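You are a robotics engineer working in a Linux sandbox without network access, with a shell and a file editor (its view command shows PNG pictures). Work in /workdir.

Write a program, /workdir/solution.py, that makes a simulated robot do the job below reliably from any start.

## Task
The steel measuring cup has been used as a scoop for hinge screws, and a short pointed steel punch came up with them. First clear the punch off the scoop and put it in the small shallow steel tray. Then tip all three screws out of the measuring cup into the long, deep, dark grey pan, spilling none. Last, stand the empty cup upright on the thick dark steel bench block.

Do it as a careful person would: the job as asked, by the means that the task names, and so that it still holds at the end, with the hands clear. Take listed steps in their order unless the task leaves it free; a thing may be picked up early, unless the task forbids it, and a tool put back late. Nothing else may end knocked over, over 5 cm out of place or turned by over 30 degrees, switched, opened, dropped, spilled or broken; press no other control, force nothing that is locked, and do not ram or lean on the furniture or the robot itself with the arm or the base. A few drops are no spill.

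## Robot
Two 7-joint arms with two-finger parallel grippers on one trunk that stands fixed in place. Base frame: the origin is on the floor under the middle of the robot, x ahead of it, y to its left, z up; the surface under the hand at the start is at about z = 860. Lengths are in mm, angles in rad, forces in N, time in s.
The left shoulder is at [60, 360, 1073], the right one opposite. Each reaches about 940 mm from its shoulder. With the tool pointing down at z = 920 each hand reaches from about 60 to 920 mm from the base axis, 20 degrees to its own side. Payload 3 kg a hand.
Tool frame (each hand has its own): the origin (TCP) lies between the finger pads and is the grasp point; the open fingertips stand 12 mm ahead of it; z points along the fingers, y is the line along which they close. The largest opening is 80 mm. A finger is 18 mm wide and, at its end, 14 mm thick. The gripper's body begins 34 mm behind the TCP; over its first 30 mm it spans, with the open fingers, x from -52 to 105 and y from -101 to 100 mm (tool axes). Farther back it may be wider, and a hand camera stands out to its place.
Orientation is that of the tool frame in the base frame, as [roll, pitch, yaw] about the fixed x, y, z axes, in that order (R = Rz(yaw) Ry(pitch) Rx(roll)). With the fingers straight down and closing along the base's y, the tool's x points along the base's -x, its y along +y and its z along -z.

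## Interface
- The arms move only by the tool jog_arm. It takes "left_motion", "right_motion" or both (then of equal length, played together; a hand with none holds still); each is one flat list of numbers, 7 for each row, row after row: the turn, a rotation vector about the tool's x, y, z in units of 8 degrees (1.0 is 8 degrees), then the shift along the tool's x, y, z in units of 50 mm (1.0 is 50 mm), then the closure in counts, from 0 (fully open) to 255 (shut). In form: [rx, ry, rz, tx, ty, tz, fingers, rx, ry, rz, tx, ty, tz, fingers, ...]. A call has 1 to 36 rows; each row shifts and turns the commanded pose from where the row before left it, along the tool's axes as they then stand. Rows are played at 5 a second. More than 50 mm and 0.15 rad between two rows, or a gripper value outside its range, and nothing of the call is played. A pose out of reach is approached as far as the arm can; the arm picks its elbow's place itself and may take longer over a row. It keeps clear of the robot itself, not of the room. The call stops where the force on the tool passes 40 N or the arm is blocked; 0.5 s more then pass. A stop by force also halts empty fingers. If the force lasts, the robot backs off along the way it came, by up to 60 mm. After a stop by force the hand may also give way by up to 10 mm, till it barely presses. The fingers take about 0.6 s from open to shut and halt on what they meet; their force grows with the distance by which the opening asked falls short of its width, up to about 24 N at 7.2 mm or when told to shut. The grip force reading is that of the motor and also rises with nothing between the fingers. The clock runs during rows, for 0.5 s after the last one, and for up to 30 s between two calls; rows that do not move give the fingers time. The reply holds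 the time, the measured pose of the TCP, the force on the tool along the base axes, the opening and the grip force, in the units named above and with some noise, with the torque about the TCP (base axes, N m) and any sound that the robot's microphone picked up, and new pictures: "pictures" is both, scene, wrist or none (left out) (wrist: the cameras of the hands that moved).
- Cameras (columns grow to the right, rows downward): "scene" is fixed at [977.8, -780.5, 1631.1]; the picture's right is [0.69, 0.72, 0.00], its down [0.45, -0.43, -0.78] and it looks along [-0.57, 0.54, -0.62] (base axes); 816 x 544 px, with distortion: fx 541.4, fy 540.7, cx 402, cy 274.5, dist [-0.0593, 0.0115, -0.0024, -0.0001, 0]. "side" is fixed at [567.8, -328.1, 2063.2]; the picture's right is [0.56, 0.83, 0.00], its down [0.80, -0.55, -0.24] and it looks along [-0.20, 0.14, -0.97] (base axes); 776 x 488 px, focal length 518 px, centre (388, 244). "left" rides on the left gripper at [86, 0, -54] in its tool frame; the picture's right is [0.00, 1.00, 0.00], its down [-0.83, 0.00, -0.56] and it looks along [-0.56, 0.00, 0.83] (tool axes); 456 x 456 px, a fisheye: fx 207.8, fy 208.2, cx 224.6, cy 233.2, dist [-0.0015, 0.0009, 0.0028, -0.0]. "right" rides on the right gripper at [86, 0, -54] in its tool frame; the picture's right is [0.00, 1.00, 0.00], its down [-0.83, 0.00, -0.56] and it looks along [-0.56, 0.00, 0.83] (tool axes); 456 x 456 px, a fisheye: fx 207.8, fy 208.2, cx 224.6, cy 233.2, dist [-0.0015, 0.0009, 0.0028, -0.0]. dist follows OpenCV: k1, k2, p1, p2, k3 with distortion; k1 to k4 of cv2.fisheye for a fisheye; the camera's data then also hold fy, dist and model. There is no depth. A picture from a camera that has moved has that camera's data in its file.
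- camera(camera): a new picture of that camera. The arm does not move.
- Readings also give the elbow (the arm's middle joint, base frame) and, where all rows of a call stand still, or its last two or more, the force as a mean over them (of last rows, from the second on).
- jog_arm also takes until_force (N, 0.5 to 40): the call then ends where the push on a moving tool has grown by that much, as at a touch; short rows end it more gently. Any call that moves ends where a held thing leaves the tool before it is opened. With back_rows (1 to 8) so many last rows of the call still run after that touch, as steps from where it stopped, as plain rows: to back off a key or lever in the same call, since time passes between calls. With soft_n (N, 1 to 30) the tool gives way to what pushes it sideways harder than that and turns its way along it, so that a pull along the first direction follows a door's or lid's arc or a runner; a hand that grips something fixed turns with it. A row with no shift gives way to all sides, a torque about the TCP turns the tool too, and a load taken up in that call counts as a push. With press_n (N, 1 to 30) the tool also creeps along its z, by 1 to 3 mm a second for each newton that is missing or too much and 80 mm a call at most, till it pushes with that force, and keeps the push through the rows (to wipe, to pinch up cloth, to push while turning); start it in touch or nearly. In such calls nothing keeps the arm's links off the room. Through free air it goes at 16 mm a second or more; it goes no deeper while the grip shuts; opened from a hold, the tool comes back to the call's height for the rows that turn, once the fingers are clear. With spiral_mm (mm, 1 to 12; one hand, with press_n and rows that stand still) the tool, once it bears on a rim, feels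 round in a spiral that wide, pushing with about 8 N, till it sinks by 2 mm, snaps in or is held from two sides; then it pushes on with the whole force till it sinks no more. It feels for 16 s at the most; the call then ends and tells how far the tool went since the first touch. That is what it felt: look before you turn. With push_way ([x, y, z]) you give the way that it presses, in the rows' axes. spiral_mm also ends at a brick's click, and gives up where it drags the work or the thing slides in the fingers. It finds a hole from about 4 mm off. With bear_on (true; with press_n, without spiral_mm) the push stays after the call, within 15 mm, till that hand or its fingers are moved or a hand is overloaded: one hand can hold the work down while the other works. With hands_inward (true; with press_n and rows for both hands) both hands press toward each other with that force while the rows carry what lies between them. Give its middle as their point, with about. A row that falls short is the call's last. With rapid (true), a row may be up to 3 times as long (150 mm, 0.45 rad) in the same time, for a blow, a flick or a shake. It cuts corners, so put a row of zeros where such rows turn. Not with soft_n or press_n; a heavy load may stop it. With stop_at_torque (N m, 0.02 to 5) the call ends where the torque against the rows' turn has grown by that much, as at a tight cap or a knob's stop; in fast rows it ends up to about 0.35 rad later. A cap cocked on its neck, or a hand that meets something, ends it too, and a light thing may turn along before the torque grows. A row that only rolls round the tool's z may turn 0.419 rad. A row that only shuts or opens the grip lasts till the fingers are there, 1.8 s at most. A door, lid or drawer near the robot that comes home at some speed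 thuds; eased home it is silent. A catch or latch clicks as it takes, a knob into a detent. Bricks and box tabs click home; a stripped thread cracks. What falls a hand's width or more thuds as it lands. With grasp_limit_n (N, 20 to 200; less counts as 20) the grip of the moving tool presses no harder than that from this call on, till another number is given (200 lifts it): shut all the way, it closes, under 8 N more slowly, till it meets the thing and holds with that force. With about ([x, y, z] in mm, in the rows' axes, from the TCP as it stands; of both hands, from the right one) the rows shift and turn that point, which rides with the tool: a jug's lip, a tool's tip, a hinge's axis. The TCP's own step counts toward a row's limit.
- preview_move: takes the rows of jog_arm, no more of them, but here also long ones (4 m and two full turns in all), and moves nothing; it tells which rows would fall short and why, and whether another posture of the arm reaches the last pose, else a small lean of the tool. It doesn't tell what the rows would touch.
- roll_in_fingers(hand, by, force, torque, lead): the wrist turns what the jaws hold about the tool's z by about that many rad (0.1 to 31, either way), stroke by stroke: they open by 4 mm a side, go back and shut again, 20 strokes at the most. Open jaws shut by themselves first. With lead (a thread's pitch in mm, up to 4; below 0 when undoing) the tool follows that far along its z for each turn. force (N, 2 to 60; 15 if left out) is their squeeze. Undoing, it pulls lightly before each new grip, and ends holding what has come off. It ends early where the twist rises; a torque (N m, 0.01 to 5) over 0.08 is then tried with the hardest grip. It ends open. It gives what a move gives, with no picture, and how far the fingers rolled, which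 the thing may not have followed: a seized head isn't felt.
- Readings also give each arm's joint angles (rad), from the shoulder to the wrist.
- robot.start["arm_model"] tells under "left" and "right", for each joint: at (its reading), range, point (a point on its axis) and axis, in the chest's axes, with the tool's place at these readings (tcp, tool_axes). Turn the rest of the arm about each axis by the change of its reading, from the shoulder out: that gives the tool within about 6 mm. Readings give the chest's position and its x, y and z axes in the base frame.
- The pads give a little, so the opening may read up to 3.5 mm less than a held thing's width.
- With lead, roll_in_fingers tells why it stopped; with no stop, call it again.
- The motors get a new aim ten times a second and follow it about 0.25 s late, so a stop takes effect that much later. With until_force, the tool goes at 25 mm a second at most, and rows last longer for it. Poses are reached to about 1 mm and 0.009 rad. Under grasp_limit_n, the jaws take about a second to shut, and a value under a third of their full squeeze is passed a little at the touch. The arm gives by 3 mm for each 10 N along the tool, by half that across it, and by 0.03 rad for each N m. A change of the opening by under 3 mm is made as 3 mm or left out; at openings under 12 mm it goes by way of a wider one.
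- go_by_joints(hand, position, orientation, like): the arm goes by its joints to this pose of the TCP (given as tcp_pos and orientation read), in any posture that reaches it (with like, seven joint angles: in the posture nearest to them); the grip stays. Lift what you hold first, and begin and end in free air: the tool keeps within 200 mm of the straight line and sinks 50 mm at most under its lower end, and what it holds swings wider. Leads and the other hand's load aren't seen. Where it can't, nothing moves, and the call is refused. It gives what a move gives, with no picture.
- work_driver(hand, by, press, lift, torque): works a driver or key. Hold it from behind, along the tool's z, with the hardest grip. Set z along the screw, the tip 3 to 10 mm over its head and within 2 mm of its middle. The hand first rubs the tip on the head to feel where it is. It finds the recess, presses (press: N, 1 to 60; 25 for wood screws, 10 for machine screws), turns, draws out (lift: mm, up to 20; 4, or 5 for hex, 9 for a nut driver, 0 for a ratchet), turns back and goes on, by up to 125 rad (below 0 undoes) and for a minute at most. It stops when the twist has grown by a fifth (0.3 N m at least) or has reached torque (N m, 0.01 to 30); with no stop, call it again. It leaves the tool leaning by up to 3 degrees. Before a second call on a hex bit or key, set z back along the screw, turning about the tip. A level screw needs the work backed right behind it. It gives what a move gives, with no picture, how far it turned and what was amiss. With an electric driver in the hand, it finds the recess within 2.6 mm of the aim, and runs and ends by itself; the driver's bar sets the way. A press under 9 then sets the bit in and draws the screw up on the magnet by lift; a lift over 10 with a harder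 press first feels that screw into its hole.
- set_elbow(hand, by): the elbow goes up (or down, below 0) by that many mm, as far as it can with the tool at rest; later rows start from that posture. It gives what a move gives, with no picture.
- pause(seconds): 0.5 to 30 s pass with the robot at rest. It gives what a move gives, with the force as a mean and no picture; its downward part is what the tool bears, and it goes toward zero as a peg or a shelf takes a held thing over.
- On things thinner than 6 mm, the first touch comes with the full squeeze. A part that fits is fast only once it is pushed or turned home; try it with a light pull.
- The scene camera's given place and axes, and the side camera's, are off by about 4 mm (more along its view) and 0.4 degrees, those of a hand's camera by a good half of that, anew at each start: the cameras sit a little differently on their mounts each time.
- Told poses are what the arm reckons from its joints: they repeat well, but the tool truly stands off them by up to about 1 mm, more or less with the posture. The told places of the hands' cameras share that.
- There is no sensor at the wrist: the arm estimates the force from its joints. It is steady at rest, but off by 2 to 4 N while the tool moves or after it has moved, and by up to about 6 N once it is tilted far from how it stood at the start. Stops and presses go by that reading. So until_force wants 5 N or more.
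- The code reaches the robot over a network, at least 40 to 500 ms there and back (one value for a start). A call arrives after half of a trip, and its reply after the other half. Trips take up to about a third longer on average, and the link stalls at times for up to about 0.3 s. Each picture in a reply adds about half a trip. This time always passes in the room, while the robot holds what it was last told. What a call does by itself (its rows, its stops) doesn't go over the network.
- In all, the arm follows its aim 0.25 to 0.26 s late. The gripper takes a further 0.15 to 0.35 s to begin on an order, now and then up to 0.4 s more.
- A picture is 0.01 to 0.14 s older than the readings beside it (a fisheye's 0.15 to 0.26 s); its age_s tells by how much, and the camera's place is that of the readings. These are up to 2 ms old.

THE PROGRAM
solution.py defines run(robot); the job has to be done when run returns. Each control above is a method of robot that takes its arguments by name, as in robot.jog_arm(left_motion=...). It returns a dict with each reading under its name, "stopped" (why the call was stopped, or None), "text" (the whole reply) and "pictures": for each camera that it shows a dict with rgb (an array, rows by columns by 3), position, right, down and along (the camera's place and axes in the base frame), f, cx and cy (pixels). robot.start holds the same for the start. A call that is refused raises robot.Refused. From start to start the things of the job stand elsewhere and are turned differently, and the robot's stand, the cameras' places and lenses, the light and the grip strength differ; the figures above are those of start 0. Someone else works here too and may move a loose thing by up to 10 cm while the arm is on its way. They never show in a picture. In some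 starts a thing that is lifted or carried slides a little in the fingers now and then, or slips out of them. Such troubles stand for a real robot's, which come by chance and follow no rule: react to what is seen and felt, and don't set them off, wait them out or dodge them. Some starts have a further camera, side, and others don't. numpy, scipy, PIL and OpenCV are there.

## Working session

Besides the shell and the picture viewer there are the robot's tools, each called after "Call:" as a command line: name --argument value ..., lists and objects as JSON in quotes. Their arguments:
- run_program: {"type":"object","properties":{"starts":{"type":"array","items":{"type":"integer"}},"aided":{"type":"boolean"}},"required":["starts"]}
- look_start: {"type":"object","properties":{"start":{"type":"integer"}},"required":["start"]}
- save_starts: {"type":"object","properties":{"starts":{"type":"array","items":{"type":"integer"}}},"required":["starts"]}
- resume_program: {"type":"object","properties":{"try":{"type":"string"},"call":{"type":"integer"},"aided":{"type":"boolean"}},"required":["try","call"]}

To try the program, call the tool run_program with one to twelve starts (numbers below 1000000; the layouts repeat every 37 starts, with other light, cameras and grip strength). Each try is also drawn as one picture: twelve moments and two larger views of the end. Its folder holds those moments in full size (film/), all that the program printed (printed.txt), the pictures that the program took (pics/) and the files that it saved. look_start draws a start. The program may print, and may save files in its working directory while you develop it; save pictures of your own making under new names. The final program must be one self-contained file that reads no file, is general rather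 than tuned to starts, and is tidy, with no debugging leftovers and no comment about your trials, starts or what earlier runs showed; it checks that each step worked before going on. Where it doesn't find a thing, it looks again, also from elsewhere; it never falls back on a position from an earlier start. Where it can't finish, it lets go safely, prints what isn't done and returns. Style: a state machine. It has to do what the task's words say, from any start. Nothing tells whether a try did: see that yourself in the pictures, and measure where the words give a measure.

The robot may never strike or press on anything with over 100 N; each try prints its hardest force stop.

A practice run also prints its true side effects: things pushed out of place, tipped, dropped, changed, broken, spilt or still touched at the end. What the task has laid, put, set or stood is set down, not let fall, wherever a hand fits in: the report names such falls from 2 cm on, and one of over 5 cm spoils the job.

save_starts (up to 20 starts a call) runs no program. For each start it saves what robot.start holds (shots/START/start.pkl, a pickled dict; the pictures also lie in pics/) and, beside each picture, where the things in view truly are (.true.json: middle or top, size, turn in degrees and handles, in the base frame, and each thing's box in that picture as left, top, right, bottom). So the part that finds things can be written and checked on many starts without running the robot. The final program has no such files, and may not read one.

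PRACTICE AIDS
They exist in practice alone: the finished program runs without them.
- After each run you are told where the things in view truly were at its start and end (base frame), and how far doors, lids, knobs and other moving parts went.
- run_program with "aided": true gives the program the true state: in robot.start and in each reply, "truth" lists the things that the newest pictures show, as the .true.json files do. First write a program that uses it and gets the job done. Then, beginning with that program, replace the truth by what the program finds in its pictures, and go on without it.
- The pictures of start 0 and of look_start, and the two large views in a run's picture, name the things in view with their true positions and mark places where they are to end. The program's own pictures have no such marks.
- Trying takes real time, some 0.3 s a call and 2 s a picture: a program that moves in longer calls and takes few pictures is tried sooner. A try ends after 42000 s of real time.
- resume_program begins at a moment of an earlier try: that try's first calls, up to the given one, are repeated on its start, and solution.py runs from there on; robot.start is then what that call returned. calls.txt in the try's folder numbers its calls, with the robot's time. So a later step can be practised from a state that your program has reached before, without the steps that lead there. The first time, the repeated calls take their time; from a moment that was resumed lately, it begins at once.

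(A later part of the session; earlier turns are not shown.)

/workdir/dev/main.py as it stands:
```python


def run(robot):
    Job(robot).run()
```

```bash
cd /workdir && ls && ls dev && ls runs | tail -20 && wc -l dev/*.py && cat dev/build.sh
```

```text
__pycache__
dev
pics
runs
shots
solution.py
start0
aid1.py
base.py
build.sh
cam.py
core.py
data.py
e1.py
e2.py
e3.py
ev1.py
eyes.py
eyes_true.py
eyes_v2.py
job.py
job_v1.py
job_v2.py
kin.py
main.py
mock.py
mont.py
motion.py
motion_v1.py
show.sh
spy.py
summ.py
t_plan.py
t_plan2.py
tile.py
014_start24
015_start23
015_start24
015_start26
015_start27
015_start28
016_start29
016_start30
016_start31
016_start32
016_start33
016_start34
016_start35
016_start36
016_start53
016_start61
017_start33
018_start19
018_start33
018_start7
   116 dev/aid1.py
    62 dev/base.py
    36 dev/cam.py
   143 dev/core.py
    15 dev/data.py
    24 dev/e1.py
    56 dev/e2.py
    13 dev/e3.py
    36 dev/ev1.py
   229 dev/eyes.py
    18 dev/eyes_true.py
   198 dev/eyes_v2.py
   546 dev/job.py
   329 dev/job_v1.py
   448 dev/job_v2.py
    17 dev/kin.py
     4 dev/main.py
    38 dev/mock.py
    13 dev/mont.py
   205 dev/motion.py
   157 dev/motion_v1.py
    81 dev/spy.py
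    15 dev/summ.py
    29 dev/t_plan.py
    12 dev/t_plan2.py
    10 dev/tile.py
  2850 total
#!/bin/bash
# build.sh dev ['{faults}'] | final
cd /workdir
case $1 in
dev) cat dev/core.py dev/motion.py dev/eyes.py dev/job.py dev/spy.py > solution.py; echo "FAULTS=${2:-dict()}" >> solution.py;;
final) cat dev/core.py dev/motion.py dev/eyes.py dev/job.py dev/main.py | grep -v '#DEV' > solution.py;;
esac
python -m py_compile solution.py && wc -l solution.py
```

```bash
cd /workdir && cat dev/job.py
```

```text
PUNCH_IN_TRAY = "put the punch in the tray"
SCREWS_IN_PAN = "tip all the screws into the pan"
CUP_ON_BLOCK = "stand the cup on the block"
SCREWS_SEEN = "see that the screws lie in the pan"
# Steps that are put in when they are needed.
SCREWS_BACK = "put spilled screws back into the cup"
CUP_AWAY = "move the cup out of the way"
# The job is given up once the weights of its troubles add up to more than this.
PATIENCE = 20

CARRY_HEIGHT = {"punch": BENCH + 108, "screw": BENCH + 108, "cup": BENCH + 142}
RESTING_HEIGHT = {"punch": PUNCH_RADIUS, "screw": SCREW_RADIUS, "cup": CUP_HEIGHT}
# The opening with which a thing is taken and left, and the range of it in a sound grip.
OPENING = {"punch": 30, "screw": 27, "cup": 45}
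SOUND_GRIP = {"punch": (11, 19), "screw": (1.5, 16), "cup": (16.9, 22)}
REST = {"left": (400, 330, 1280), "right": (300, -640, 1250)}
SURVEY_X, SURVEY_Y = (470, 560, 400), {"left": (0, 260), "right": (-250, -500)}
LOOKS_AROUND = np.array([(0, 0), (-120, 0), (0, 120), (120, 0), (0, -120)])
# The punch is too long to lie straight in the tray, so it goes along a diagonal.
DIAGONALS = np.radians([34, -34, 146, -146])
# How far the cup is tipped, degrees, and how high its lip then is over the pan's rim.
TIPPING = [(0, 72), (25, 64), (50, 50), (70, 35), (90, 20), (105, 20), (120, 20)]
ALL_YAWS = np.radians(np.arange(0, 360, 15))


class OutOfReach(Trouble):
    """The working arm has no fit way to do a step."""


class Lost(Trouble):
    """A thing has been looked for from all sides in vain."""
    weight = 7


@dataclass
class Hold:
    """How a thing sits in the hand while it is level: the TCP's offset from it along the hand's
    heading, the hand's pitch, and the hand's yaw less its own."""
    name: str
    grip: np.ndarray
    lean: float
    twist: float = 0.0

    @property
    def carry_height(self):
        return CARRY_HEIGHT[self.name] + self.grip[2]

    def pose(self, at, yaw, tip=0.0):
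        yaw = yaw + self.twist
        return np.array([*(at + attitude(yaw, -tip) @ self.grip), yaw, self.lean - tip])

    def thing(self, pose):
        return Thing(pose[:3] - attitude(pose[3], pose[4] - self.lean) @ self.grip, pose[3] - self.twist)

    def bulk(self, pose):
        """Sets of corners around the held thing."""
        parts = {"screw": [], "punch": [corners((-60, 60), (-11, 11), (-9, 9))],
                 "cup": [np.array([(CUP_RADIUS + 4) * heading(yaw) for yaw in ALL_YAWS]), corners((30, 100), (-13, 13), (0,))]}
        return [pose[:3] + (part - self.grip) @ attitude(pose[3], pose[4] - self.lean).T for part in parts[self.name]]

    def taking(self, at, yaw):
        """Poses near and at the grasp."""
        grasp = self.pose(at, yaw)
        return [shifted(grasp, z=45), grasp]

    def setting_down(self, at, yaw, near=30):
        """Poses near and on a point of a surface."""
        down = self.pose(at + (0, 0, RESTING_HEIGHT[self.name]), yaw)
        return [shifted(down, z=near), down]


# The cup is pinched by the edges of its handle, with the camera looking into it.
CUP_HOLDS = [Hold("cup", np.array([70.0, 0.0, -2.0]), deg(lean)) for lean in (45, 35)]
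# The punch is pinched at its balance point, either way round, the hand leaning along it as reach asks.
PUNCH_HOLDS = [Hold("punch", np.array([-12 * way, 0, 7 + 3 * abs(math.sin(lean))]), way * lean, twist)
               for way, twist in ((1, 0.0), (-1, np.pi)) for lean in np.radians([-33, -25, -15, 0, 15, 25])]
# A screw is pinched with the very fingertips.
SCREW_HOLDS = [Hold("screw", np.array([0.0, 0.0, height]), deg(lean)) for lean, height in ((0, 10), (12, 11))]


def looking_down_on(point, height, yaws=ALL_YAWS[::2], pitch=deg(25)):
    """Poses that put the hand's camera at a height straight above a point."""
    poses = [np.array([point[0], point[1], height, yaw, pitch]) for yaw in yaws]
    return [shifted(pose, *-tool_axes(pose) @ CAMERA_AT) for pose in poses]


class State(Enum):
    SURVEY = auto()
    TAKE_PUNCH = auto()
    LAY_PUNCH = auto()
    TAKE_CUP = auto()
    TIP_CUP = auto()
    STAND_CUP = auto()
    INSPECT_PAN = auto()
    TAKE_SCREW = auto()
    RETURN_SCREW = auto()
    SET_ASIDE = auto()
    CHANGE_ARMS = auto()
    FINISH = auto()
    END = auto()


# For each step, the state for an empty hand and the state for a full one.
STEPS = {PUNCH_IN_TRAY: (State.TAKE_PUNCH, State.LAY_PUNCH),
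         SCREWS_IN_PAN: (State.TAKE_CUP, State.TIP_CUP),
         CUP_ON_BLOCK: (State.TAKE_CUP, State.STAND_CUP),
         SCREWS_SEEN: (State.INSPECT_PAN, State.SET_ASIDE),
         SCREWS_BACK: (State.TAKE_SCREW, State.RETURN_SCREW),
         CUP_AWAY: (State.TAKE_CUP, State.SET_ASIDE)}


class Job:
    """The state machine: each state is a method that does its part or raises Trouble."""

    def __init__(self, robot):
        self.robot = robot
        readings = dict(robot.start)
        self.arm, self.idle_arm = Arm(robot, "left", readings), Arm(robot, "right", readings)
        self.hold, self.wrong_arm = None, False
        self.things, self.missing = {}, {"pan", "block", "tray", "cup"}
        self.overview, self.walls = [], []
        self.spill_looks, self.screws_tried = [], []
        self.to_do, self.given_up = [PUNCH_IN_TRAY, SCREWS_IN_PAN, CUP_ON_BLOCK, SCREWS_SEEN], []
        self.troubles = self.surveys = 0

    def run(self):
        state = State.SURVEY
        while state is not State.END:
            note(state.name)  #DEV
            try:
                getattr(self, state.name.lower())()
            except (Trouble, self.robot.Refused) as trouble:
                print(f"{state.name}: {trouble}")
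                SPY.say(f"   TROUBLE {trouble}")  #DEV
                self.take_stock(trouble)
            state = self.state_after(state)
        not_done = self.given_up + self.to_do
        print("Not done: " + "; ".join(not_done) if not_done else "The job is done.")

    def state_after(self, state):
        if state is State.FINISH:
            return State.END
        at_an_end = self.troubles > PATIENCE or not self.to_do
        if self.hold and (at_an_end or self.wrong_arm or not self.holds_well):
            return State.SET_ASIDE if self.troubles <= PATIENCE + 6 else State.FINISH
        if at_an_end:
            return State.FINISH
        if self.wrong_arm:
            return State.CHANGE_ARMS
        return State.SURVEY if self.missing else STEPS[self.to_do[0]][self.hold is not None]

    def take_stock(self, trouble):
        """Works out what a trouble means for the steps to come."""
        self.troubles += getattr(trouble, "weight", 1)
        if self.hold and not self.arm.gripping:
            self.note_fall()
        elif self.hold:
            self.arm.move([*self.arm.pose[:4], self.hold.lean], swing=0.1)
        if isinstance(trouble, OutOfReach):
            if self.cup_is_in_the_way():
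                self.to_do.insert(0, CUP_AWAY)
            else:
                self.wrong_arm = True

    def note_fall(self):
        name, fallen = self.hold.name, self.hold.thing(self.arm.pose)
        fallen.at[2] = BENCH + RESTING_HEIGHT[name]
        self.things[name], self.hold = fallen, None
        if name != "punch" and SCREWS_IN_PAN in self.to_do:
            self.spill_looks += list(fallen.at[:2] + LOOKS_AROUND)
            if SCREWS_BACK not in self.to_do:
                self.to_do.insert(0, SCREWS_BACK)
        self.arm.hold_still(5)

    def cup_is_in_the_way(self):
        """True if what is to be picked up next lies on the bench close by the cup."""
        if self.hold or not self.to_do:
            return False
        wanted = self.things.get({PUNCH_IN_TRAY: "punch", SCREWS_BACK: "screw"}.get(self.to_do[0]))
        return bool(wanted) and wanted.at[2] < BENCH + 20 and outline_distance("cup", self.things["cup"].to_own(wanted.at)) < 90

    @property
    def holds_well(self):
        least, most = SOUND_GRIP[self.hold.name]
        return least < self.arm.read("opening") < most

    # Planning

    def obstacles(self):
        """Boxes that the arms have to keep clear of."""
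        boxes = [(*thing.at[:2], thing.yaw, SIZE[name][0] / 2, SIZE[name][1] / 2, thing.at[2])
                 for name, thing in self.things.items() if name in SIZE]
        cup = self.things.get("cup")
        if cup and not (self.to_do and STEPS[self.to_do[0]][0] is State.TAKE_CUP):
            handle = cup.at + HANDLE_END / 2 * heading(cup.yaw)
            boxes += [(*cup.at[:2], cup.yaw, CUP_RADIUS, CUP_RADIUS, cup.at[2]),
                      (*handle[:2], cup.yaw, HANDLE_END / 2, HANDLE_WIDTH / 2, cup.at[2])]
        return boxes + self.walls

    def rate(self, arm, tasks, height, other_balls):
        """The ways to the tasks' starts and how awkward the tasks are by them; infinite if unfit."""
        paths = arm.approaches(np.array(tasks, float), height)
        costs, overhang = path_costs(arm.kinematics, arm.read("joint angles"), arm.pose, paths, self.obstacles(), other_balls)
        # Tall things stand at the back of the bench, so the hand had better stay in front of the work.
        back = max([thing.at[0] for name, thing in self.things.items() if name != "punch"], default=np.inf) + 50
        costs += 0.2 * np.clip(overhang - back, 0, 100)
        return paths.reshape(4, len(tasks), -1, 5), costs.reshape(4, -1)

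    def plan(self, arm, tasks, bias=0.0):
        """The least awkward of the tasks: its number and the way to its start."""
        height = TRAVEL_HEIGHT
        if arm is self.arm and self.hold:
            height = self.hold.carry_height + (0 if self.holds_well else 30)
        other_balls = (self.idle_arm if arm is self.arm else self.arm).balls()
        paths, costs = self.rate(arm, tasks, height, other_balls)
        note_plan(arm, None, (costs + bias).ravel(), paths)  #DEV
        costs += bias
        for _ in range(10):
            best = np.unravel_index(costs.argmin(), costs.shape)
            if costs[best] == np.inf:
                break
            if arm.can_follow(paths[best]):
                return best[1], paths[best][:4]
            costs[best] = np.inf
            costs[:, best[1]] += UNFIT
        raise OutOfReach(f"the {arm.side} arm has no way there")

    def travel(self, arm, poses):
        """Takes a hand to the handiest of the poses."""
        arm.go(self.plan(arm, [[pose] for pose in poses])[1])

    def rest(self, arm):
        """Takes a hand out of the way, or failing that straight up."""
        try:
            self.travel(arm, [(*REST[arm.side], yaw, 0) for yaw in ALL_YAWS[::2]])
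        except OutOfReach:
            arm.move(arm.raised(arm.pose, REST[arm.side][2]))

    def home_in(self, name, make_tasks, bias=0.0):
        """Goes to the start of the handiest task on a thing, looking at it from above and again on
        arrival, and plans anew if it is not where it was. Returns the task's number and its poses."""
        fault(self, name)  #DEV
        for _ in range(4):
            number, way = self.plan(self.arm, make_tasks(), bias)
            way = fault(self, name, way)  #DEV
            self.arm.go(way[:3])
            if not self.look_again(name):
                continue
            if way[3, 2] < way[2, 2] - 10:
                self.arm.go(make_tasks()[number][0], pace=20)
                if not self.look_again(name):
                    continue
            return number, make_tasks()[number]
        raise Trouble(f"the {name} is somewhere else at every look")

    # Looking

    def view(self, arm):
        view = View(arm.picture())
        held = self.hold.bulk(arm.pose) if self.hold and arm is self.arm else []
        return view.without(arm.fingers() + held)

    def look_again(self, name):
        """Brings the place of a thing and of its tall neighbours up to date, from a step aside if
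        need be; true if the thing is about where it was."""
        note(f"look {name}", self)  #DEV
        before, views = self.things[name], [self.view(self.arm)]
        for other in ("pan", "block"):
            thing = self.things[other]
            if name not in ("pan", "block") and math.dist(thing.at[:2], before.at[:2]) < 280:
                now = track(other, views, thing) or thing
                self.things[other] = thing if now.is_near(thing) else now
        now = track(name, views, before)
        if now is None:
            here = self.arm.pose
            with suppress(OutOfReach):
                self.travel(self.arm, [shifted(here, *170 * heading(here[3] + deg(side))) for side in (-125, -90, 90, 125)])
                note(f"aside {name}", self)  #DEV
                now = track(name, views + [self.view(self.arm)], before)
            if now and now.is_near(before):
                self.travel(self.arm, [here])
        if now is None:
            self.missing |= {name} - {"punch"}
            raise Trouble(f"the {name} is not to be seen")
        self.things[name] = now
        report(name, now)  #DEV
        return now.is_near(before)

    def hover_over(self, name, height):
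        """Puts the hand's camera straight above a thing."""
        for _ in range(3):
            self.travel(self.arm, looking_down_on(self.things[name].at, height))
            if self.look_again(name):
                return
        raise Trouble(f"the {name} is somewhere else at every look")

    def spot_punch(self):
        """Looks straight down for the punch: on the cup unless it has left it, where it last was, and all around."""
        last = self.things.get("punch", self.things["cup"])
        if math.dist(last.at[:2], self.things["cup"].at[:2]) < 110:
            for height in (1120, 1160):
                self.hover_over("cup", height)
                note("spot punch", self)  #DEV
                if punch := punch_across_cup(self.view(self.arm), self.things["cup"]):
                    return punch
        over_tray = outline_distance("tray", self.things["tray"].to_own(last.at)) < 0
        for middle in last.at[:2] + LOOKS_AROUND:
            with suppress(OutOfReach):
                self.travel(self.arm, looking_down_on(middle, 1120))
                note("spot punch", self)  #DEV
                view = self.view(self.arm)
                if punch := punch_on_bench(view, middle, self.things["cup"]) or over_tray and punch_in_tray(view, last):
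                    return punch
        raise Lost("the punch is not to be seen")

    def spot_screw(self):
        """Looks around where something fell for a screw on the bench that has not been tried for, or None."""
        while self.spill_looks:
            with suppress(OutOfReach):
                self.travel(self.arm, looking_down_on(self.spill_looks[0], 1110))
                note("spot screw", self)  #DEV
                for screw in screws_on_bench(self.view(self.arm), self.spill_looks[0]):
                    if all(math.dist(screw.at, tried.at) > 6 for tried in self.screws_tried):
                        return screw
            self.spill_looks.pop(0)
        return None

    def lies_in_tray(self, punch):
        ends = punch.to_base(corners((-PUNCH_LENGTH / 2, PUNCH_LENGTH / 2), (0,), (0,)))
        SPY.say('   ends', outline_distance("tray", self.things["tray"].to_own(ends)))  #DEV
        return outline_distance("tray", self.things["tray"].to_own(ends)).max() < 2

    # Handling

    def pick_up(self, hold, task):
        self.arm.go(task, pace=15)
        self.arm.set_opening(0)
        self.hold = hold
        SPY.say('   pinch', hold.name, self.arm.read("opening"))  #DEV
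        if not self.holds_well:
            self.let_go()
            raise Trouble(f"the fingers did not close on the {hold.name} properly")
        self.arm.go(shifted(self.arm.pose, z=15), pace=10)
        self.arm.go(self.arm.raised(self.arm.pose, hold.carry_height), pace=20)
        note(f"lifted {hold.name}", self), self.arm.picture()  #DEV
        if not self.holds_well:
            self.set_down(task)
            raise Trouble(f"the {hold.name} has slid in the fingers")

    def set_down(self, task):
        near, down = task
        self.arm.go([near, shifted(down, z=10)], pace=12)
        self.arm.move(shifted(down, z=-8), pace=3, eased=False, until_force=5)
        note(f"down dz={self.arm.pose[2] - down[2]:.1f}", self, True)  #DEV
        name, thing = self.hold.name, self.hold.thing(down)
        self.let_go()
        self.things[name] = thing

    def let_go(self):
        self.arm.set_opening(OPENING[self.hold.name])
        self.hold = None
        self.arm.go(self.arm.raised(self.arm.pose, self.arm.pose[2] + 40), pace=20)

    # States

    def survey(self):
        """Looks over the bench with both hands, from other places each time."""
        x = SURVEY_X[self.surveys % len(SURVEY_X)]
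        self.surveys += 1
        self.overview = []
        for arm in (self.arm, self.idle_arm):
            for y in SURVEY_Y[arm.side]:
                poses = looking_down_on((x, y), 1330, [0], deg(8))
                if self.hold and arm is self.arm:
                    poses = [self.hold.pose((x, y, CARRY_HEIGHT[self.hold.name]), yaw) for yaw in ALL_YAWS[::2]]
                with suppress(OutOfReach):
                    self.travel(arm, poses)
                self.overview.append(self.view(arm))
        self.rest(self.idle_arm)
        if not self.walls:
            self.walls = [(0, left_end_of_bench(self.overview) + 560, 0, 1000, 500, 3000)]
            SPY.say('   wall', self.walls[0][1] - 500)  #DEV
        for name in sorted(self.missing):
            thing = search(name, self.overview, *WORK_AREA)
            report(name, thing)  #DEV
            if thing.score > SURE:
                self.things[name] = thing
                self.missing.remove(name)
        if self.missing:
            raise Lost("not to be seen: " + ", ".join(sorted(self.missing)))

    def take_punch(self):
        self.arm.aim_opening(OPENING["punch"])
        punch = self.things["punch"] = self.spot_punch()
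        report("punch", punch)  #DEV
        if self.lies_in_tray(punch):
            self.punch_is_done()
            return
        # From close by the punch hardly stands out against the cup, so there the hand steers by the cup.
        guide = "cup" if math.dist(punch.at, self.things["cup"].at) < CUP_RADIUS else "punch"
        guide_before = self.things[guide]

        def task(hold, diagonal):
            taking = hold.taking(punch.at + self.things[guide].at - guide_before.at, punch.yaw)
            if diagonal is None:
                return taking
            laying = self.laying(hold, diagonal)
            return [*taking, *self.arm.raised([taking[1], laying[0]], hold.carry_height), *laying]

        def take(diagonals):
            ways = [(hold, diagonal) for hold in PUNCH_HOLDS for diagonal in diagonals]
            number, poses = self.home_in(guide, lambda: [task(*way) for way in ways],
                                         [4 * abs(hold.lean) + hold.twist for hold, _ in ways])
            if not self.things[guide].is_near(guide_before):
                raise Trouble("the punch has been moved")
            self.pick_up(ways[number][0], poses[:2])

        try:
            take(DIAGONALS)
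        except OutOfReach:
            take([None])

    def laying(self, hold, diagonal):
        tray = self.things["tray"]
        yaw = tray.yaw + diagonal
        return hold.setting_down(np.array([*tray.at[:2], BENCH + 2]) + 2 * heading(yaw), yaw)

    def lay_punch(self):
        _, task = self.home_in("tray", lambda: [self.laying(self.hold, diagonal) for diagonal in DIAGONALS])
        self.set_down(task)
        self.arm.go(self.arm.raised(self.arm.pose, BENCH + 140))
        self.look_again("tray")
        note("look punch", self)  #DEV
        punch = punch_in_tray(self.view(self.arm), self.things["punch"])
        punch and report("punch", punch)  #DEV
        if not punch or not self.lies_in_tray(punch):
            raise Trouble("the punch is not seen to lie within the tray")
        self.punch_is_done()

    def punch_is_done(self):
        self.to_do.remove(PUNCH_IN_TRAY)
        del self.things["punch"]

    def take_cup(self):
        def tasks():
            return [hold.taking(self.things["cup"].at, self.things["cup"].yaw) for hold in CUP_HOLDS]

        self.arm.aim_opening(OPENING["cup"])
        number, task = self.home_in("cup", tasks, [0, UNFIT])
        self.pick_up(CUP_HOLDS[number], task)

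    def tip_cup(self):
        def tasks():
            pan = self.things["pan"]
            return [[self.hold.pose(pan.at + (0, 0, lift) + attitude(yaw, -deg(tip)) @ (CUP_RADIUS, 0, 0), yaw, deg(tip))
                     for tip, lift in TIPPING] for yaw in ALL_YAWS]

        _, task = self.home_in("pan", tasks, 3 * np.sin(ALL_YAWS - self.things["pan"].yaw) ** 2)
        if not self.holds_well:
            raise Trouble("the cup has slid in the fingers")
        self.arm.go(task[:2], swing=0.1)
        if not self.look_again("pan"):
            raise Trouble("the pan has been moved")
        for attempt in range(3):
            self.arm.go(task[1:5], swing=0.1, eased=False)
            self.arm.go(task[5:], swing=0.04, eased=False)
            self.arm.go([shifted(task[-1], z=8), task[-1]] * 3 * attempt + [task[-1]], eased=False)
            self.arm.hold_still(3)
            self.arm.go(task[-2::-1], eased=False)
            note("upright", self)  #DEV
            if not screws_in_cup(View(self.arm.picture()), self.hold.thing(self.arm.pose)):
                break
        else:
            self.given_up.append(SCREWS_IN_PAN)
        self.to_do.remove(SCREWS_IN_PAN)

    def stand_cup(self):
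        _, task = self.home_in("block", lambda: [self.hold.setting_down(self.things["block"].at, yaw) for yaw in ALL_YAWS])
        self.set_down(task)
        self.arm.go(self.arm.raised(self.arm.pose, BENCH + 200))
        self.look_again("cup")
        cup = self.things["block"].to_own(self.things["cup"].at)
        if cup[2] < CUP_HEIGHT - 10 or outline_distance("block", cup) > -CUP_RADIUS + 10:
            raise Trouble("the cup does not stand well on the block")
        self.to_do.remove(CUP_ON_BLOCK)

    def inspect_pan(self):
        self.hover_over("pan", 1070)
        note("end pan", self)  #DEV
        if not screws_in_pan(self.view(self.arm), self.things["pan"]):
            self.given_up.append(SCREWS_SEEN)
        self.to_do.remove(SCREWS_SEEN)

    def take_screw(self):
        """Picks up a screw that has jumped out of the fallen cup, if there is one."""
        self.things.pop("screw", None)
        self.arm.aim_opening(OPENING["screw"])
        self.hover_over("cup", 1120)
        screw = self.spot_screw()
        if screw is None:
            self.to_do.remove(SCREWS_BACK)
            return
        self.things["screw"] = screw
        ways = [(hold, hold.taking(screw.at, yaw)) for hold in SCREW_HOLDS for yaw in ALL_YAWS[::2]]
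        number, way = self.plan(self.arm, [task for _, task in ways], [20 * hold.lean for hold, _ in ways])
        self.arm.go(way)
        self.screws_tried.append(screw)
        self.pick_up(*ways[number])

    def return_screw(self):
        """Lets the screw go just inside the cup's rim, which is as deep as the fingers fit."""
        def tasks():
            return [self.hold.setting_down(self.things["cup"].at - (0, 0, 20), yaw, near=65) for yaw in ALL_YAWS[::2]]

        self.arm.go(self.home_in("cup", tasks)[1], pace=12)
        self.let_go()

    def set_aside(self):
        """Sets the held thing down on bare bench, where if possible the other arm can take it too."""
        note("spots", self)  #DEV
        others = {name: thing for name, thing in self.things.items() if name != self.hold.name}
        spots = bare_spots(self.overview + [self.view(self.arm)], others)
        tasks = [self.hold.setting_down(spot, yaw) for spot in spots for yaw in ALL_YAWS[::2]]
        if not tasks:
            raise Trouble("there is no bare spot on the bench")
        far_away = self.arm.balls() + (0, 0, 5000, 0)
        _, costs = self.rate(self.idle_arm, tasks, TRAVEL_HEIGHT, far_away)
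        number, way = self.plan(self.arm, tasks, np.minimum(costs.min(0), 2 * UNFIT) * self.wrong_arm)
        self.arm.go(way)
        self.set_down(tasks[number])
        if CUP_AWAY in self.to_do:
            self.to_do.remove(CUP_AWAY)

    def change_arms(self):
        self.rest(self.arm)
        self.arm, self.idle_arm, self.wrong_arm = self.idle_arm, self.arm, False

    def finish(self):
        """Lowers what is still held until it touches, lets go, and takes the hand clear."""
        if self.hold:
            lowest = self.hold.setting_down(np.array([0, 0, BENCH - 5]), 0)[1][2]
            self.arm.move(at_height(self.arm.pose, lowest), pace=5, eased=False, until_force=5)
            self.let_go()
        self.rest(self.arm)
```

```bash
cd /workdir && cat dev/core.py dev/motion.py
```

```text
import math
from contextlib import suppress
from copy import copy
from dataclasses import dataclass
from enum import Enum, auto

import cv2
import numpy as np
from scipy import ndimage
from scipy.spatial.transform import Rotation

deg = math.radians

# Sizes of the parts, mm.
BENCH = 860.0
SIZE = {"tray": (120.0, 90.0, 18.0), "pan": (250.0, 130.0, 70.0), "block": (160.0, 110.0, 50.0)}
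CUP_RADIUS, CUP_HEIGHT = 39.0, 52.0
HANDLE_END, HANDLE_WIDTH = 124.0, 18.0
PUNCH_LENGTH, PUNCH_RADIUS = 114.0, 7.5
SCREW_RADIUS = 3.0

DOWN = np.diag([-1.0, 1.0, -1.0])
CAMERA_AT = np.array([86.0, 0.0, -54.0])


def wrap(angle):
    return (angle + np.pi) % (2 * np.pi) - np.pi


def heading(yaw):
    return np.array([math.cos(yaw), math.sin(yaw), 0.0])


def turn(axis, angle):
    """Rotation matrices about one unit axis, for an angle or an array of angles."""
    k = np.cross(np.eye(3), axis)
    angle = np.asarray(angle, float)[..., None, None]
    return np.eye(3) + np.sin(angle) * k + (1 - np.cos(angle)) * (k @ k)


def attitude(yaw, pitch):
    return turn((0, 0, 1), yaw) @ turn((0, 1, 0), pitch)


def tool_axes(pose):
    """A pose is (x, y, z, yaw, pitch): the line of closing always stays level."""
    pose = np.asarray(pose, float)
    return attitude(pose[..., 3], pose[..., 4]) @ DOWN


def shifted(pose, x=0.0, y=0.0, z=0.0):
    return np.asarray(pose, float) + (x, y, z, 0, 0)


def at_height(pose, z):
    return shifted(pose, z=z - pose[2])


def corners(xs, ys, zs):
    return np.array([(x, y, z) for x in xs for y in ys for z in zs], float)


@dataclass
class Thing:
    """Where a thing is: the middle of its top outline (of the punch: of its axis) and its turn."""
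    at: np.ndarray
    yaw: float
    score: float = 1.0

    def is_near(self, other):
        return np.linalg.norm(self.at - other.at) < 14 and abs(wrap(self.yaw - other.yaw)) < deg(10)

    def to_base(self, points):
        return self.at + points @ attitude(self.yaw, 0).T

    def to_own(self, points):
        return (points - self.at) @ attitude(self.yaw, 0)


# Balls (x, y, z, radius) that fill out the hand, in the tool frame.
HAND_BALLS = np.array(
    [(0, y, z, 22) for y in (-82, -50, -17, 17, 50, 82) for z in (-54, -88)]
    + [(-36, 0, -60, 22), (96, 0, -65, 19), (58, 0, -82, 10)]
    + [(0, 0, z, 48) for z in (-150, -205, -255)], float)


def box_distance(points, box):
    """Distance of points from an upright box (x, y, yaw, half length, half width, top)."""
    x, y, yaw, half_length, half_width, top = box
    dx, dy = points[..., 0] - x, points[..., 1] - y
    c, s = math.cos(yaw), math.sin(yaw)
    out = np.stack([abs(c * dx + s * dy) - half_length, abs(c * dy - s * dx) - half_width,
                    points[..., 2] - top], -1)
    return np.linalg.norm(np.maximum(out, 0), axis=-1) + np.minimum(out.max(-1), 0)


class Kinematics:
    """One arm's joints, for judging many candidate paths at once."""

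    def __init__(self, start, side):
        model = start["arm_model"][side]
        chest, origin = np.array(start["chest axes"]).T, np.array(start["chest position"])
        self.rest = np.array(model["at"])
        self.low, self.high = np.array(model["range"]).T
        self.points = np.array(model["point"]) @ chest.T + origin
        axes = np.array(model["axis"]) @ chest.T
        self.axes = axes / np.linalg.norm(axes, axis=1, keepdims=True)
        self.tcp = chest @ model["tcp"] + origin
        self.tool = Rotation.from_matrix(chest @ np.array(model["tool_axes"]).T).as_matrix()
        self.shoulder = self.points[0]
        self.span = np.linalg.norm(np.diff(self.points[[0, 3, 4]], axis=0), axis=1).sum()

    def forward(self, q):
        rot, shift = np.tile(np.eye(3), (len(q), 1, 1)), np.zeros((len(q), 3))
        points, axes = [], []
        for i in range(7):
            points.append(rot @ self.points[i] + shift)
            axes.append(rot @ self.axes[i])
            rot = rot @ turn(self.axes[i], q[:, i] - self.rest[i])
            shift = points[-1] - rot @ self.points[i]
        return rot @ self.tcp + shift, rot @ self.tool, np.stack(points, 1), np.stack(axes, 1)

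    def follow(self, q, poses):
        """Tracks paths of poses (n, steps, 5) from joints q: joints, joint places and misses, mm."""
        lever = 250.0
        q = np.array(np.broadcast_to(q, (len(poses), 7)))
        wanted = tool_axes(poses)
        joints, places, misses = [], [], []
        for k in range(poses.shape[1]):
            for attempt in range(4):
                tcp, tool, points, axes = self.forward(q)
                twist = np.cross(tool, wanted[:, k], axis=1).sum(2) / 2
                miss = np.hstack([poses[:, k, :3] - tcp, lever * twist])
                if attempt == 3:
                    break
                jacobian = np.concatenate([np.cross(axes, tcp[:, None] - points), lever * axes], 2)
                gram = np.einsum("nji,njk->nik", jacobian, jacobian) + 100 * np.eye(6)
                step = jacobian @ np.linalg.solve(gram, miss[..., None])
                q = np.clip(q + np.clip(step[..., 0], -0.3, 0.3), self.low, self.high)
            joints.append(q)
            places.append(points)
            misses.append(np.linalg.norm(miss, axis=1))
        return np.stack(joints, 1), np.stack(places, 1), np.stack(misses, 1)


OPEN_WIDTH = 80.0
TRAVEL_HEIGHT = BENCH + 170
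# The robot's own post and the two arms' pedestals, as boxes.
TRUNK = [(-160, 0, 0, 30, 30, 2000), (60, 360, 0, 70, 70, 1130), (60, -360, 0, 70, 70, 1130)]
UNFIT = 50.0


class Trouble(Exception):
    """A step did not go as planned; the state machine takes a fresh look."""
    weight = 1


class Blocked(Trouble):
    """A hand has met something on its way, which is not to be tried often."""
    weight = 5


class Arm:
    """One arm of the robot: its readings, its moves and its camera."""

    def __init__(self, robot, side, readings):
        self.robot, self.side, self.readings = robot, side, readings
        self.kinematics = Kinematics(robot.start, side)
        self.closure = 0.0

    def read(self, name):
        return np.array(self.readings[f"{self.side}_{name}"], float)

    @property
    def frame(self):
        return self.read("tcp_pos"), Rotation.from_euler("xyz", self.read("orientation")).as_matrix()

    @property
    def pose(self):
        tcp, axes = self.frame
        yaw = math.atan2(-axes[0, 1], axes[1, 1])
        return np.array([*tcp, yaw, math.atan2(-axes[:, 2] @ heading(yaw), -axes[2, 2])])

    @property
    def gripping(self):
        return self.closure == 255 and self.read("opening") > 1.5

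    def rows(self, poses):
        tcp, axes = self.frame
        rows = []
        for pose in poses:
            twist = Rotation.from_matrix(axes.T @ tool_axes(pose)).as_rotvec()
            rows.append([*twist / deg(8), *axes.T @ (pose[:3] - tcp) / 50, self.closure])
            tcp, axes = pose[:3], tool_axes(pose)
        return rows

    def can_follow(self, path):
        """Asks the robot itself whether the arm gets all the way along the path."""
        here, poses = self.pose, []
        for goal in path:
            leg = step(here, goal)
            count = 1 + int(math.hypot(*leg[3:]) / 0.8)
            poses += [here + leg * (k + 1) / count for k in range(count)]
            here = goal
        reply = self.robot.preview_move(**{self.side + "_motion": np.ravel(self.rows(poses)).tolist()})
        return "fall short" not in reply["text"]

    def play(self, rows, **options):
        """Plays rows and returns why they were stopped, or None."""
        for first in range(0, len(rows), 36):
            motion = np.ravel(rows[first:first + 36]).astype(float).tolist()
            reply = self.robot.jog_arm(**{self.side + "_motion": motion}, pictures="none", **options)
            self.readings.update(reply)
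            if reply["stopped"]:
                return reply["stopped"]
        return None

    def move(self, path, pace=None, swing=0.13, eased=True, **options):
        """Follows straight legs through the poses of the path, at pace mm and swing rad a row."""
        pace = pace or (25 if self.gripping else 40)
        here, poses = self.pose, []
        for goal in np.atleast_2d(path):
            leg = step(here, goal)
            count = math.ceil(max(np.linalg.norm(leg[:3]) / pace, math.hypot(*leg[3:]) / swing))
            if np.linalg.norm(leg[:3]) + 100 * math.hypot(*leg[3:]) > 0.5:
                parts = (np.arange(count + 1) + 0.5) / count if eased else (np.arange(count) + 1) / count
                poses += [here + min(part, 1) * leg for part in parts]
                here = goal
        return self.play(self.rows(poses), **options)

    def go(self, path, **options):
        """As move, but anything short of arriving is trouble."""
        stopped = self.move(path, **options)
        miss = step(self.pose, np.atleast_2d(path)[-1])
        if self.closure == 255 and not self.gripping:
            raise Trouble(f"the {self.side} hand has lost what it held")
        if stopped or np.linalg.norm(miss[:3]) > 6 or np.abs(miss[3:]).max() > 0.06:
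            raise Blocked(f"the {self.side} hand did not arrive ({stopped or 'it fell short'})")

    def hold_still(self, rows):
        self.play([[0] * 6 + [self.closure]] * rows)

    def aim_opening(self, width):
        """The fingers go to this opening during the next move."""
        self.closure = 255 * (1 - width / OPEN_WIDTH)

    def set_opening(self, width):
        self.aim_opening(width)
        self.hold_still(3)

    def picture(self):
        self.hold_still(1)
        return self.robot.camera(camera=self.side)["pictures"][self.side]

    def fingers(self):
        """The corners of the two fingers."""
        (tcp, axes), half = self.frame, self.read("opening") / 2
        finger = np.vstack([corners((-12, 12), (half - 4, half + 20), (15, -12)),
                            corners((-12, 14), (half / 2 + 14, half / 2 + 50), (-34,))])
        return [tcp + (finger * (1, side, 1)) @ axes.T for side in (1, -1)]

    def raised(self, poses, height):
        """The poses brought up to at least a height; far out they also come in, to stay within reach."""
        poses = np.array(poses, float)
        rise = np.maximum(height - poses[..., 2:3], 0)
        inward = self.kinematics.shoulder[:2] - poses[..., :2]
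        distance = np.linalg.norm(inward, axis=-1, keepdims=True)
        poses[..., :2] += inward / distance * rise * np.clip((distance - 650) / 300, 0, 0.5)
        poses[..., 2:3] += rise
        return poses

    def approaches(self, tasks, height):
        """Puts three poses before each task: up to the height, half way, and over the task's start.

        Each task comes four times: straight or by way of a hub before the arm, turning either way round."""
        risen = np.tile(self.raised(self.pose, height), (len(tasks), 1))
        over = self.raised(tasks[:, 0], height)
        straight = risen + step(risen, over) / 2
        by_hub = straight.copy()
        by_hub[:, :3] = 450, self.kinematics.shoulder[1] / 3, max(height, TRAVEL_HEIGHT)
        return np.concatenate([np.concatenate([np.stack([risen, half_way + (0, 0, 0, yaw, 0), over], 1), tasks], 1)
                               for half_way in (straight, by_hub) for yaw in (0, np.pi)])

    def balls(self):
        """Balls (x, y, z, radius) that fill out this arm as it stands."""
        _, _, places, _ = self.kinematics.forward(self.read("joint angles")[None])
        return body_balls(self.pose[None], places)[0]


def step(start, goal):
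    """The change from pose to pose, turning the short way round."""
    change = np.array(goal - start)
    change[..., 3] = wrap(change[..., 3])
    return change


def body_balls(poses, places):
    """Balls of the hand and then of the arm's links, from tool poses and joint places."""
    hand = poses[..., None, :3] + np.einsum("...ij,bj->...bi", tool_axes(poses), HAND_BALLS[:, :3])
    parts = np.linspace(0, 1, 6)[:, None]
    forearm = places[..., 3:4, :] * (1 - parts) + places[..., 4:5, :] * parts
    upper_arm = (places[..., 1:2, :] + places[..., 2:3, :]) / 2
    centres = np.concatenate([hand, forearm, upper_arm], -2)
    radii = np.concatenate([HAND_BALLS[:, 3], np.full(7, 70.0)])
    return np.concatenate([centres, np.broadcast_to(radii[:, None], centres.shape[:-1] + (1,))], -1)


def path_costs(kinematics, joints, pose, paths, boxes, other_balls):
    """How awkward each path (n, keys, 5) is for an arm that sets out from the given joints and pose.

    Reach, room to the joints' ends, room to things and to the other arm all count; where one of
    them comes to UNFIT the cost is infinite. Also returns how far ahead the arm gets while it is low."""
    legs = step(np.concatenate([np.tile(pose, (len(paths), 1, 1)), paths[:, :-1]], 1), paths)
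    lengths, turns = np.linalg.norm(legs[..., :3], axis=-1), np.linalg.norm(legs[..., 3:], axis=-1)
    counts = np.ceil(np.maximum(lengths / 60, turns / 0.25).max(0) + 1e-6).astype(int)
    poses = np.concatenate([paths[:, k, None] - legs[:, k, None] * np.arange(n)[::-1, None] / n
                            for k, n in enumerate(counts)], 1)
    q, places, misses = kinematics.follow(joints, poses)

    def shortfall(room, wanted):
        """How much of the wanted room is lacking; no more is asked than there is at the outset."""
        room = room.reshape(*q.shape[:2], -1).min(2)
        return np.maximum(0, (np.minimum(room[:, 0], wanted) - room.min(1)) / wanted) ** 2

    balls = body_balls(poses, places)
    centres, radii = balls[..., :3], balls[..., 3]
    hand, links = np.s_[..., :len(HAND_BALLS) - 3], np.s_[..., len(HAND_BALLS) - 3:]
    room = centres[..., 2] - BENCH - radii
    for box in boxes:
        room = np.minimum(room, box_distance(centres, box) - radii)
    wrist = np.r_[:len(HAND_BALLS), len(HAND_BALLS) + 5]
    to_trunk = np.min([box_distance(centres[..., wrist, :], box) for box in TRUNK], 0) - radii[..., wrist]
    coarse = balls[..., [0, 10, 13, 16, 17, 18, 20, 22, 23], None, :]
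    others = other_balls[[0, 10, 13, 16, 17, 18, 19, 20, 21, 22, 23, 24]]
    to_other = np.linalg.norm(coarse[..., :3] - others[:, :3], axis=-1) - coarse[..., 3] - others[:, 3]
    spare_reach = kinematics.span - np.linalg.norm(places[..., 4, :] - kinematics.shoulder, axis=-1)

    terms = np.array([0.001 * lengths.sum(1) + 0.3 * turns.sum(1),
                      UNFIT * (misses.max(1) > 3),
                      40 * shortfall(np.minimum(q - kinematics.low, kinematics.high - q), 0.22),
                      60 * shortfall(spare_reach, 25),
                      80 * shortfall(room[hand], 15),
                      80 * shortfall(room[links], 50),
                      80 * shortfall(to_trunk, 40),
                      80 * shortfall(to_other, 80)])
    path_costs.terms, path_costs.q, path_costs.balls = terms.T, q, balls  #DEV
    overhang = np.where(centres[..., 2] < BENCH + 320, centres[..., 0] + radii, 0).max((1, 2))
    return np.where(terms.max(0) < UNFIT, terms.sum(0), np.inf), overhang
```

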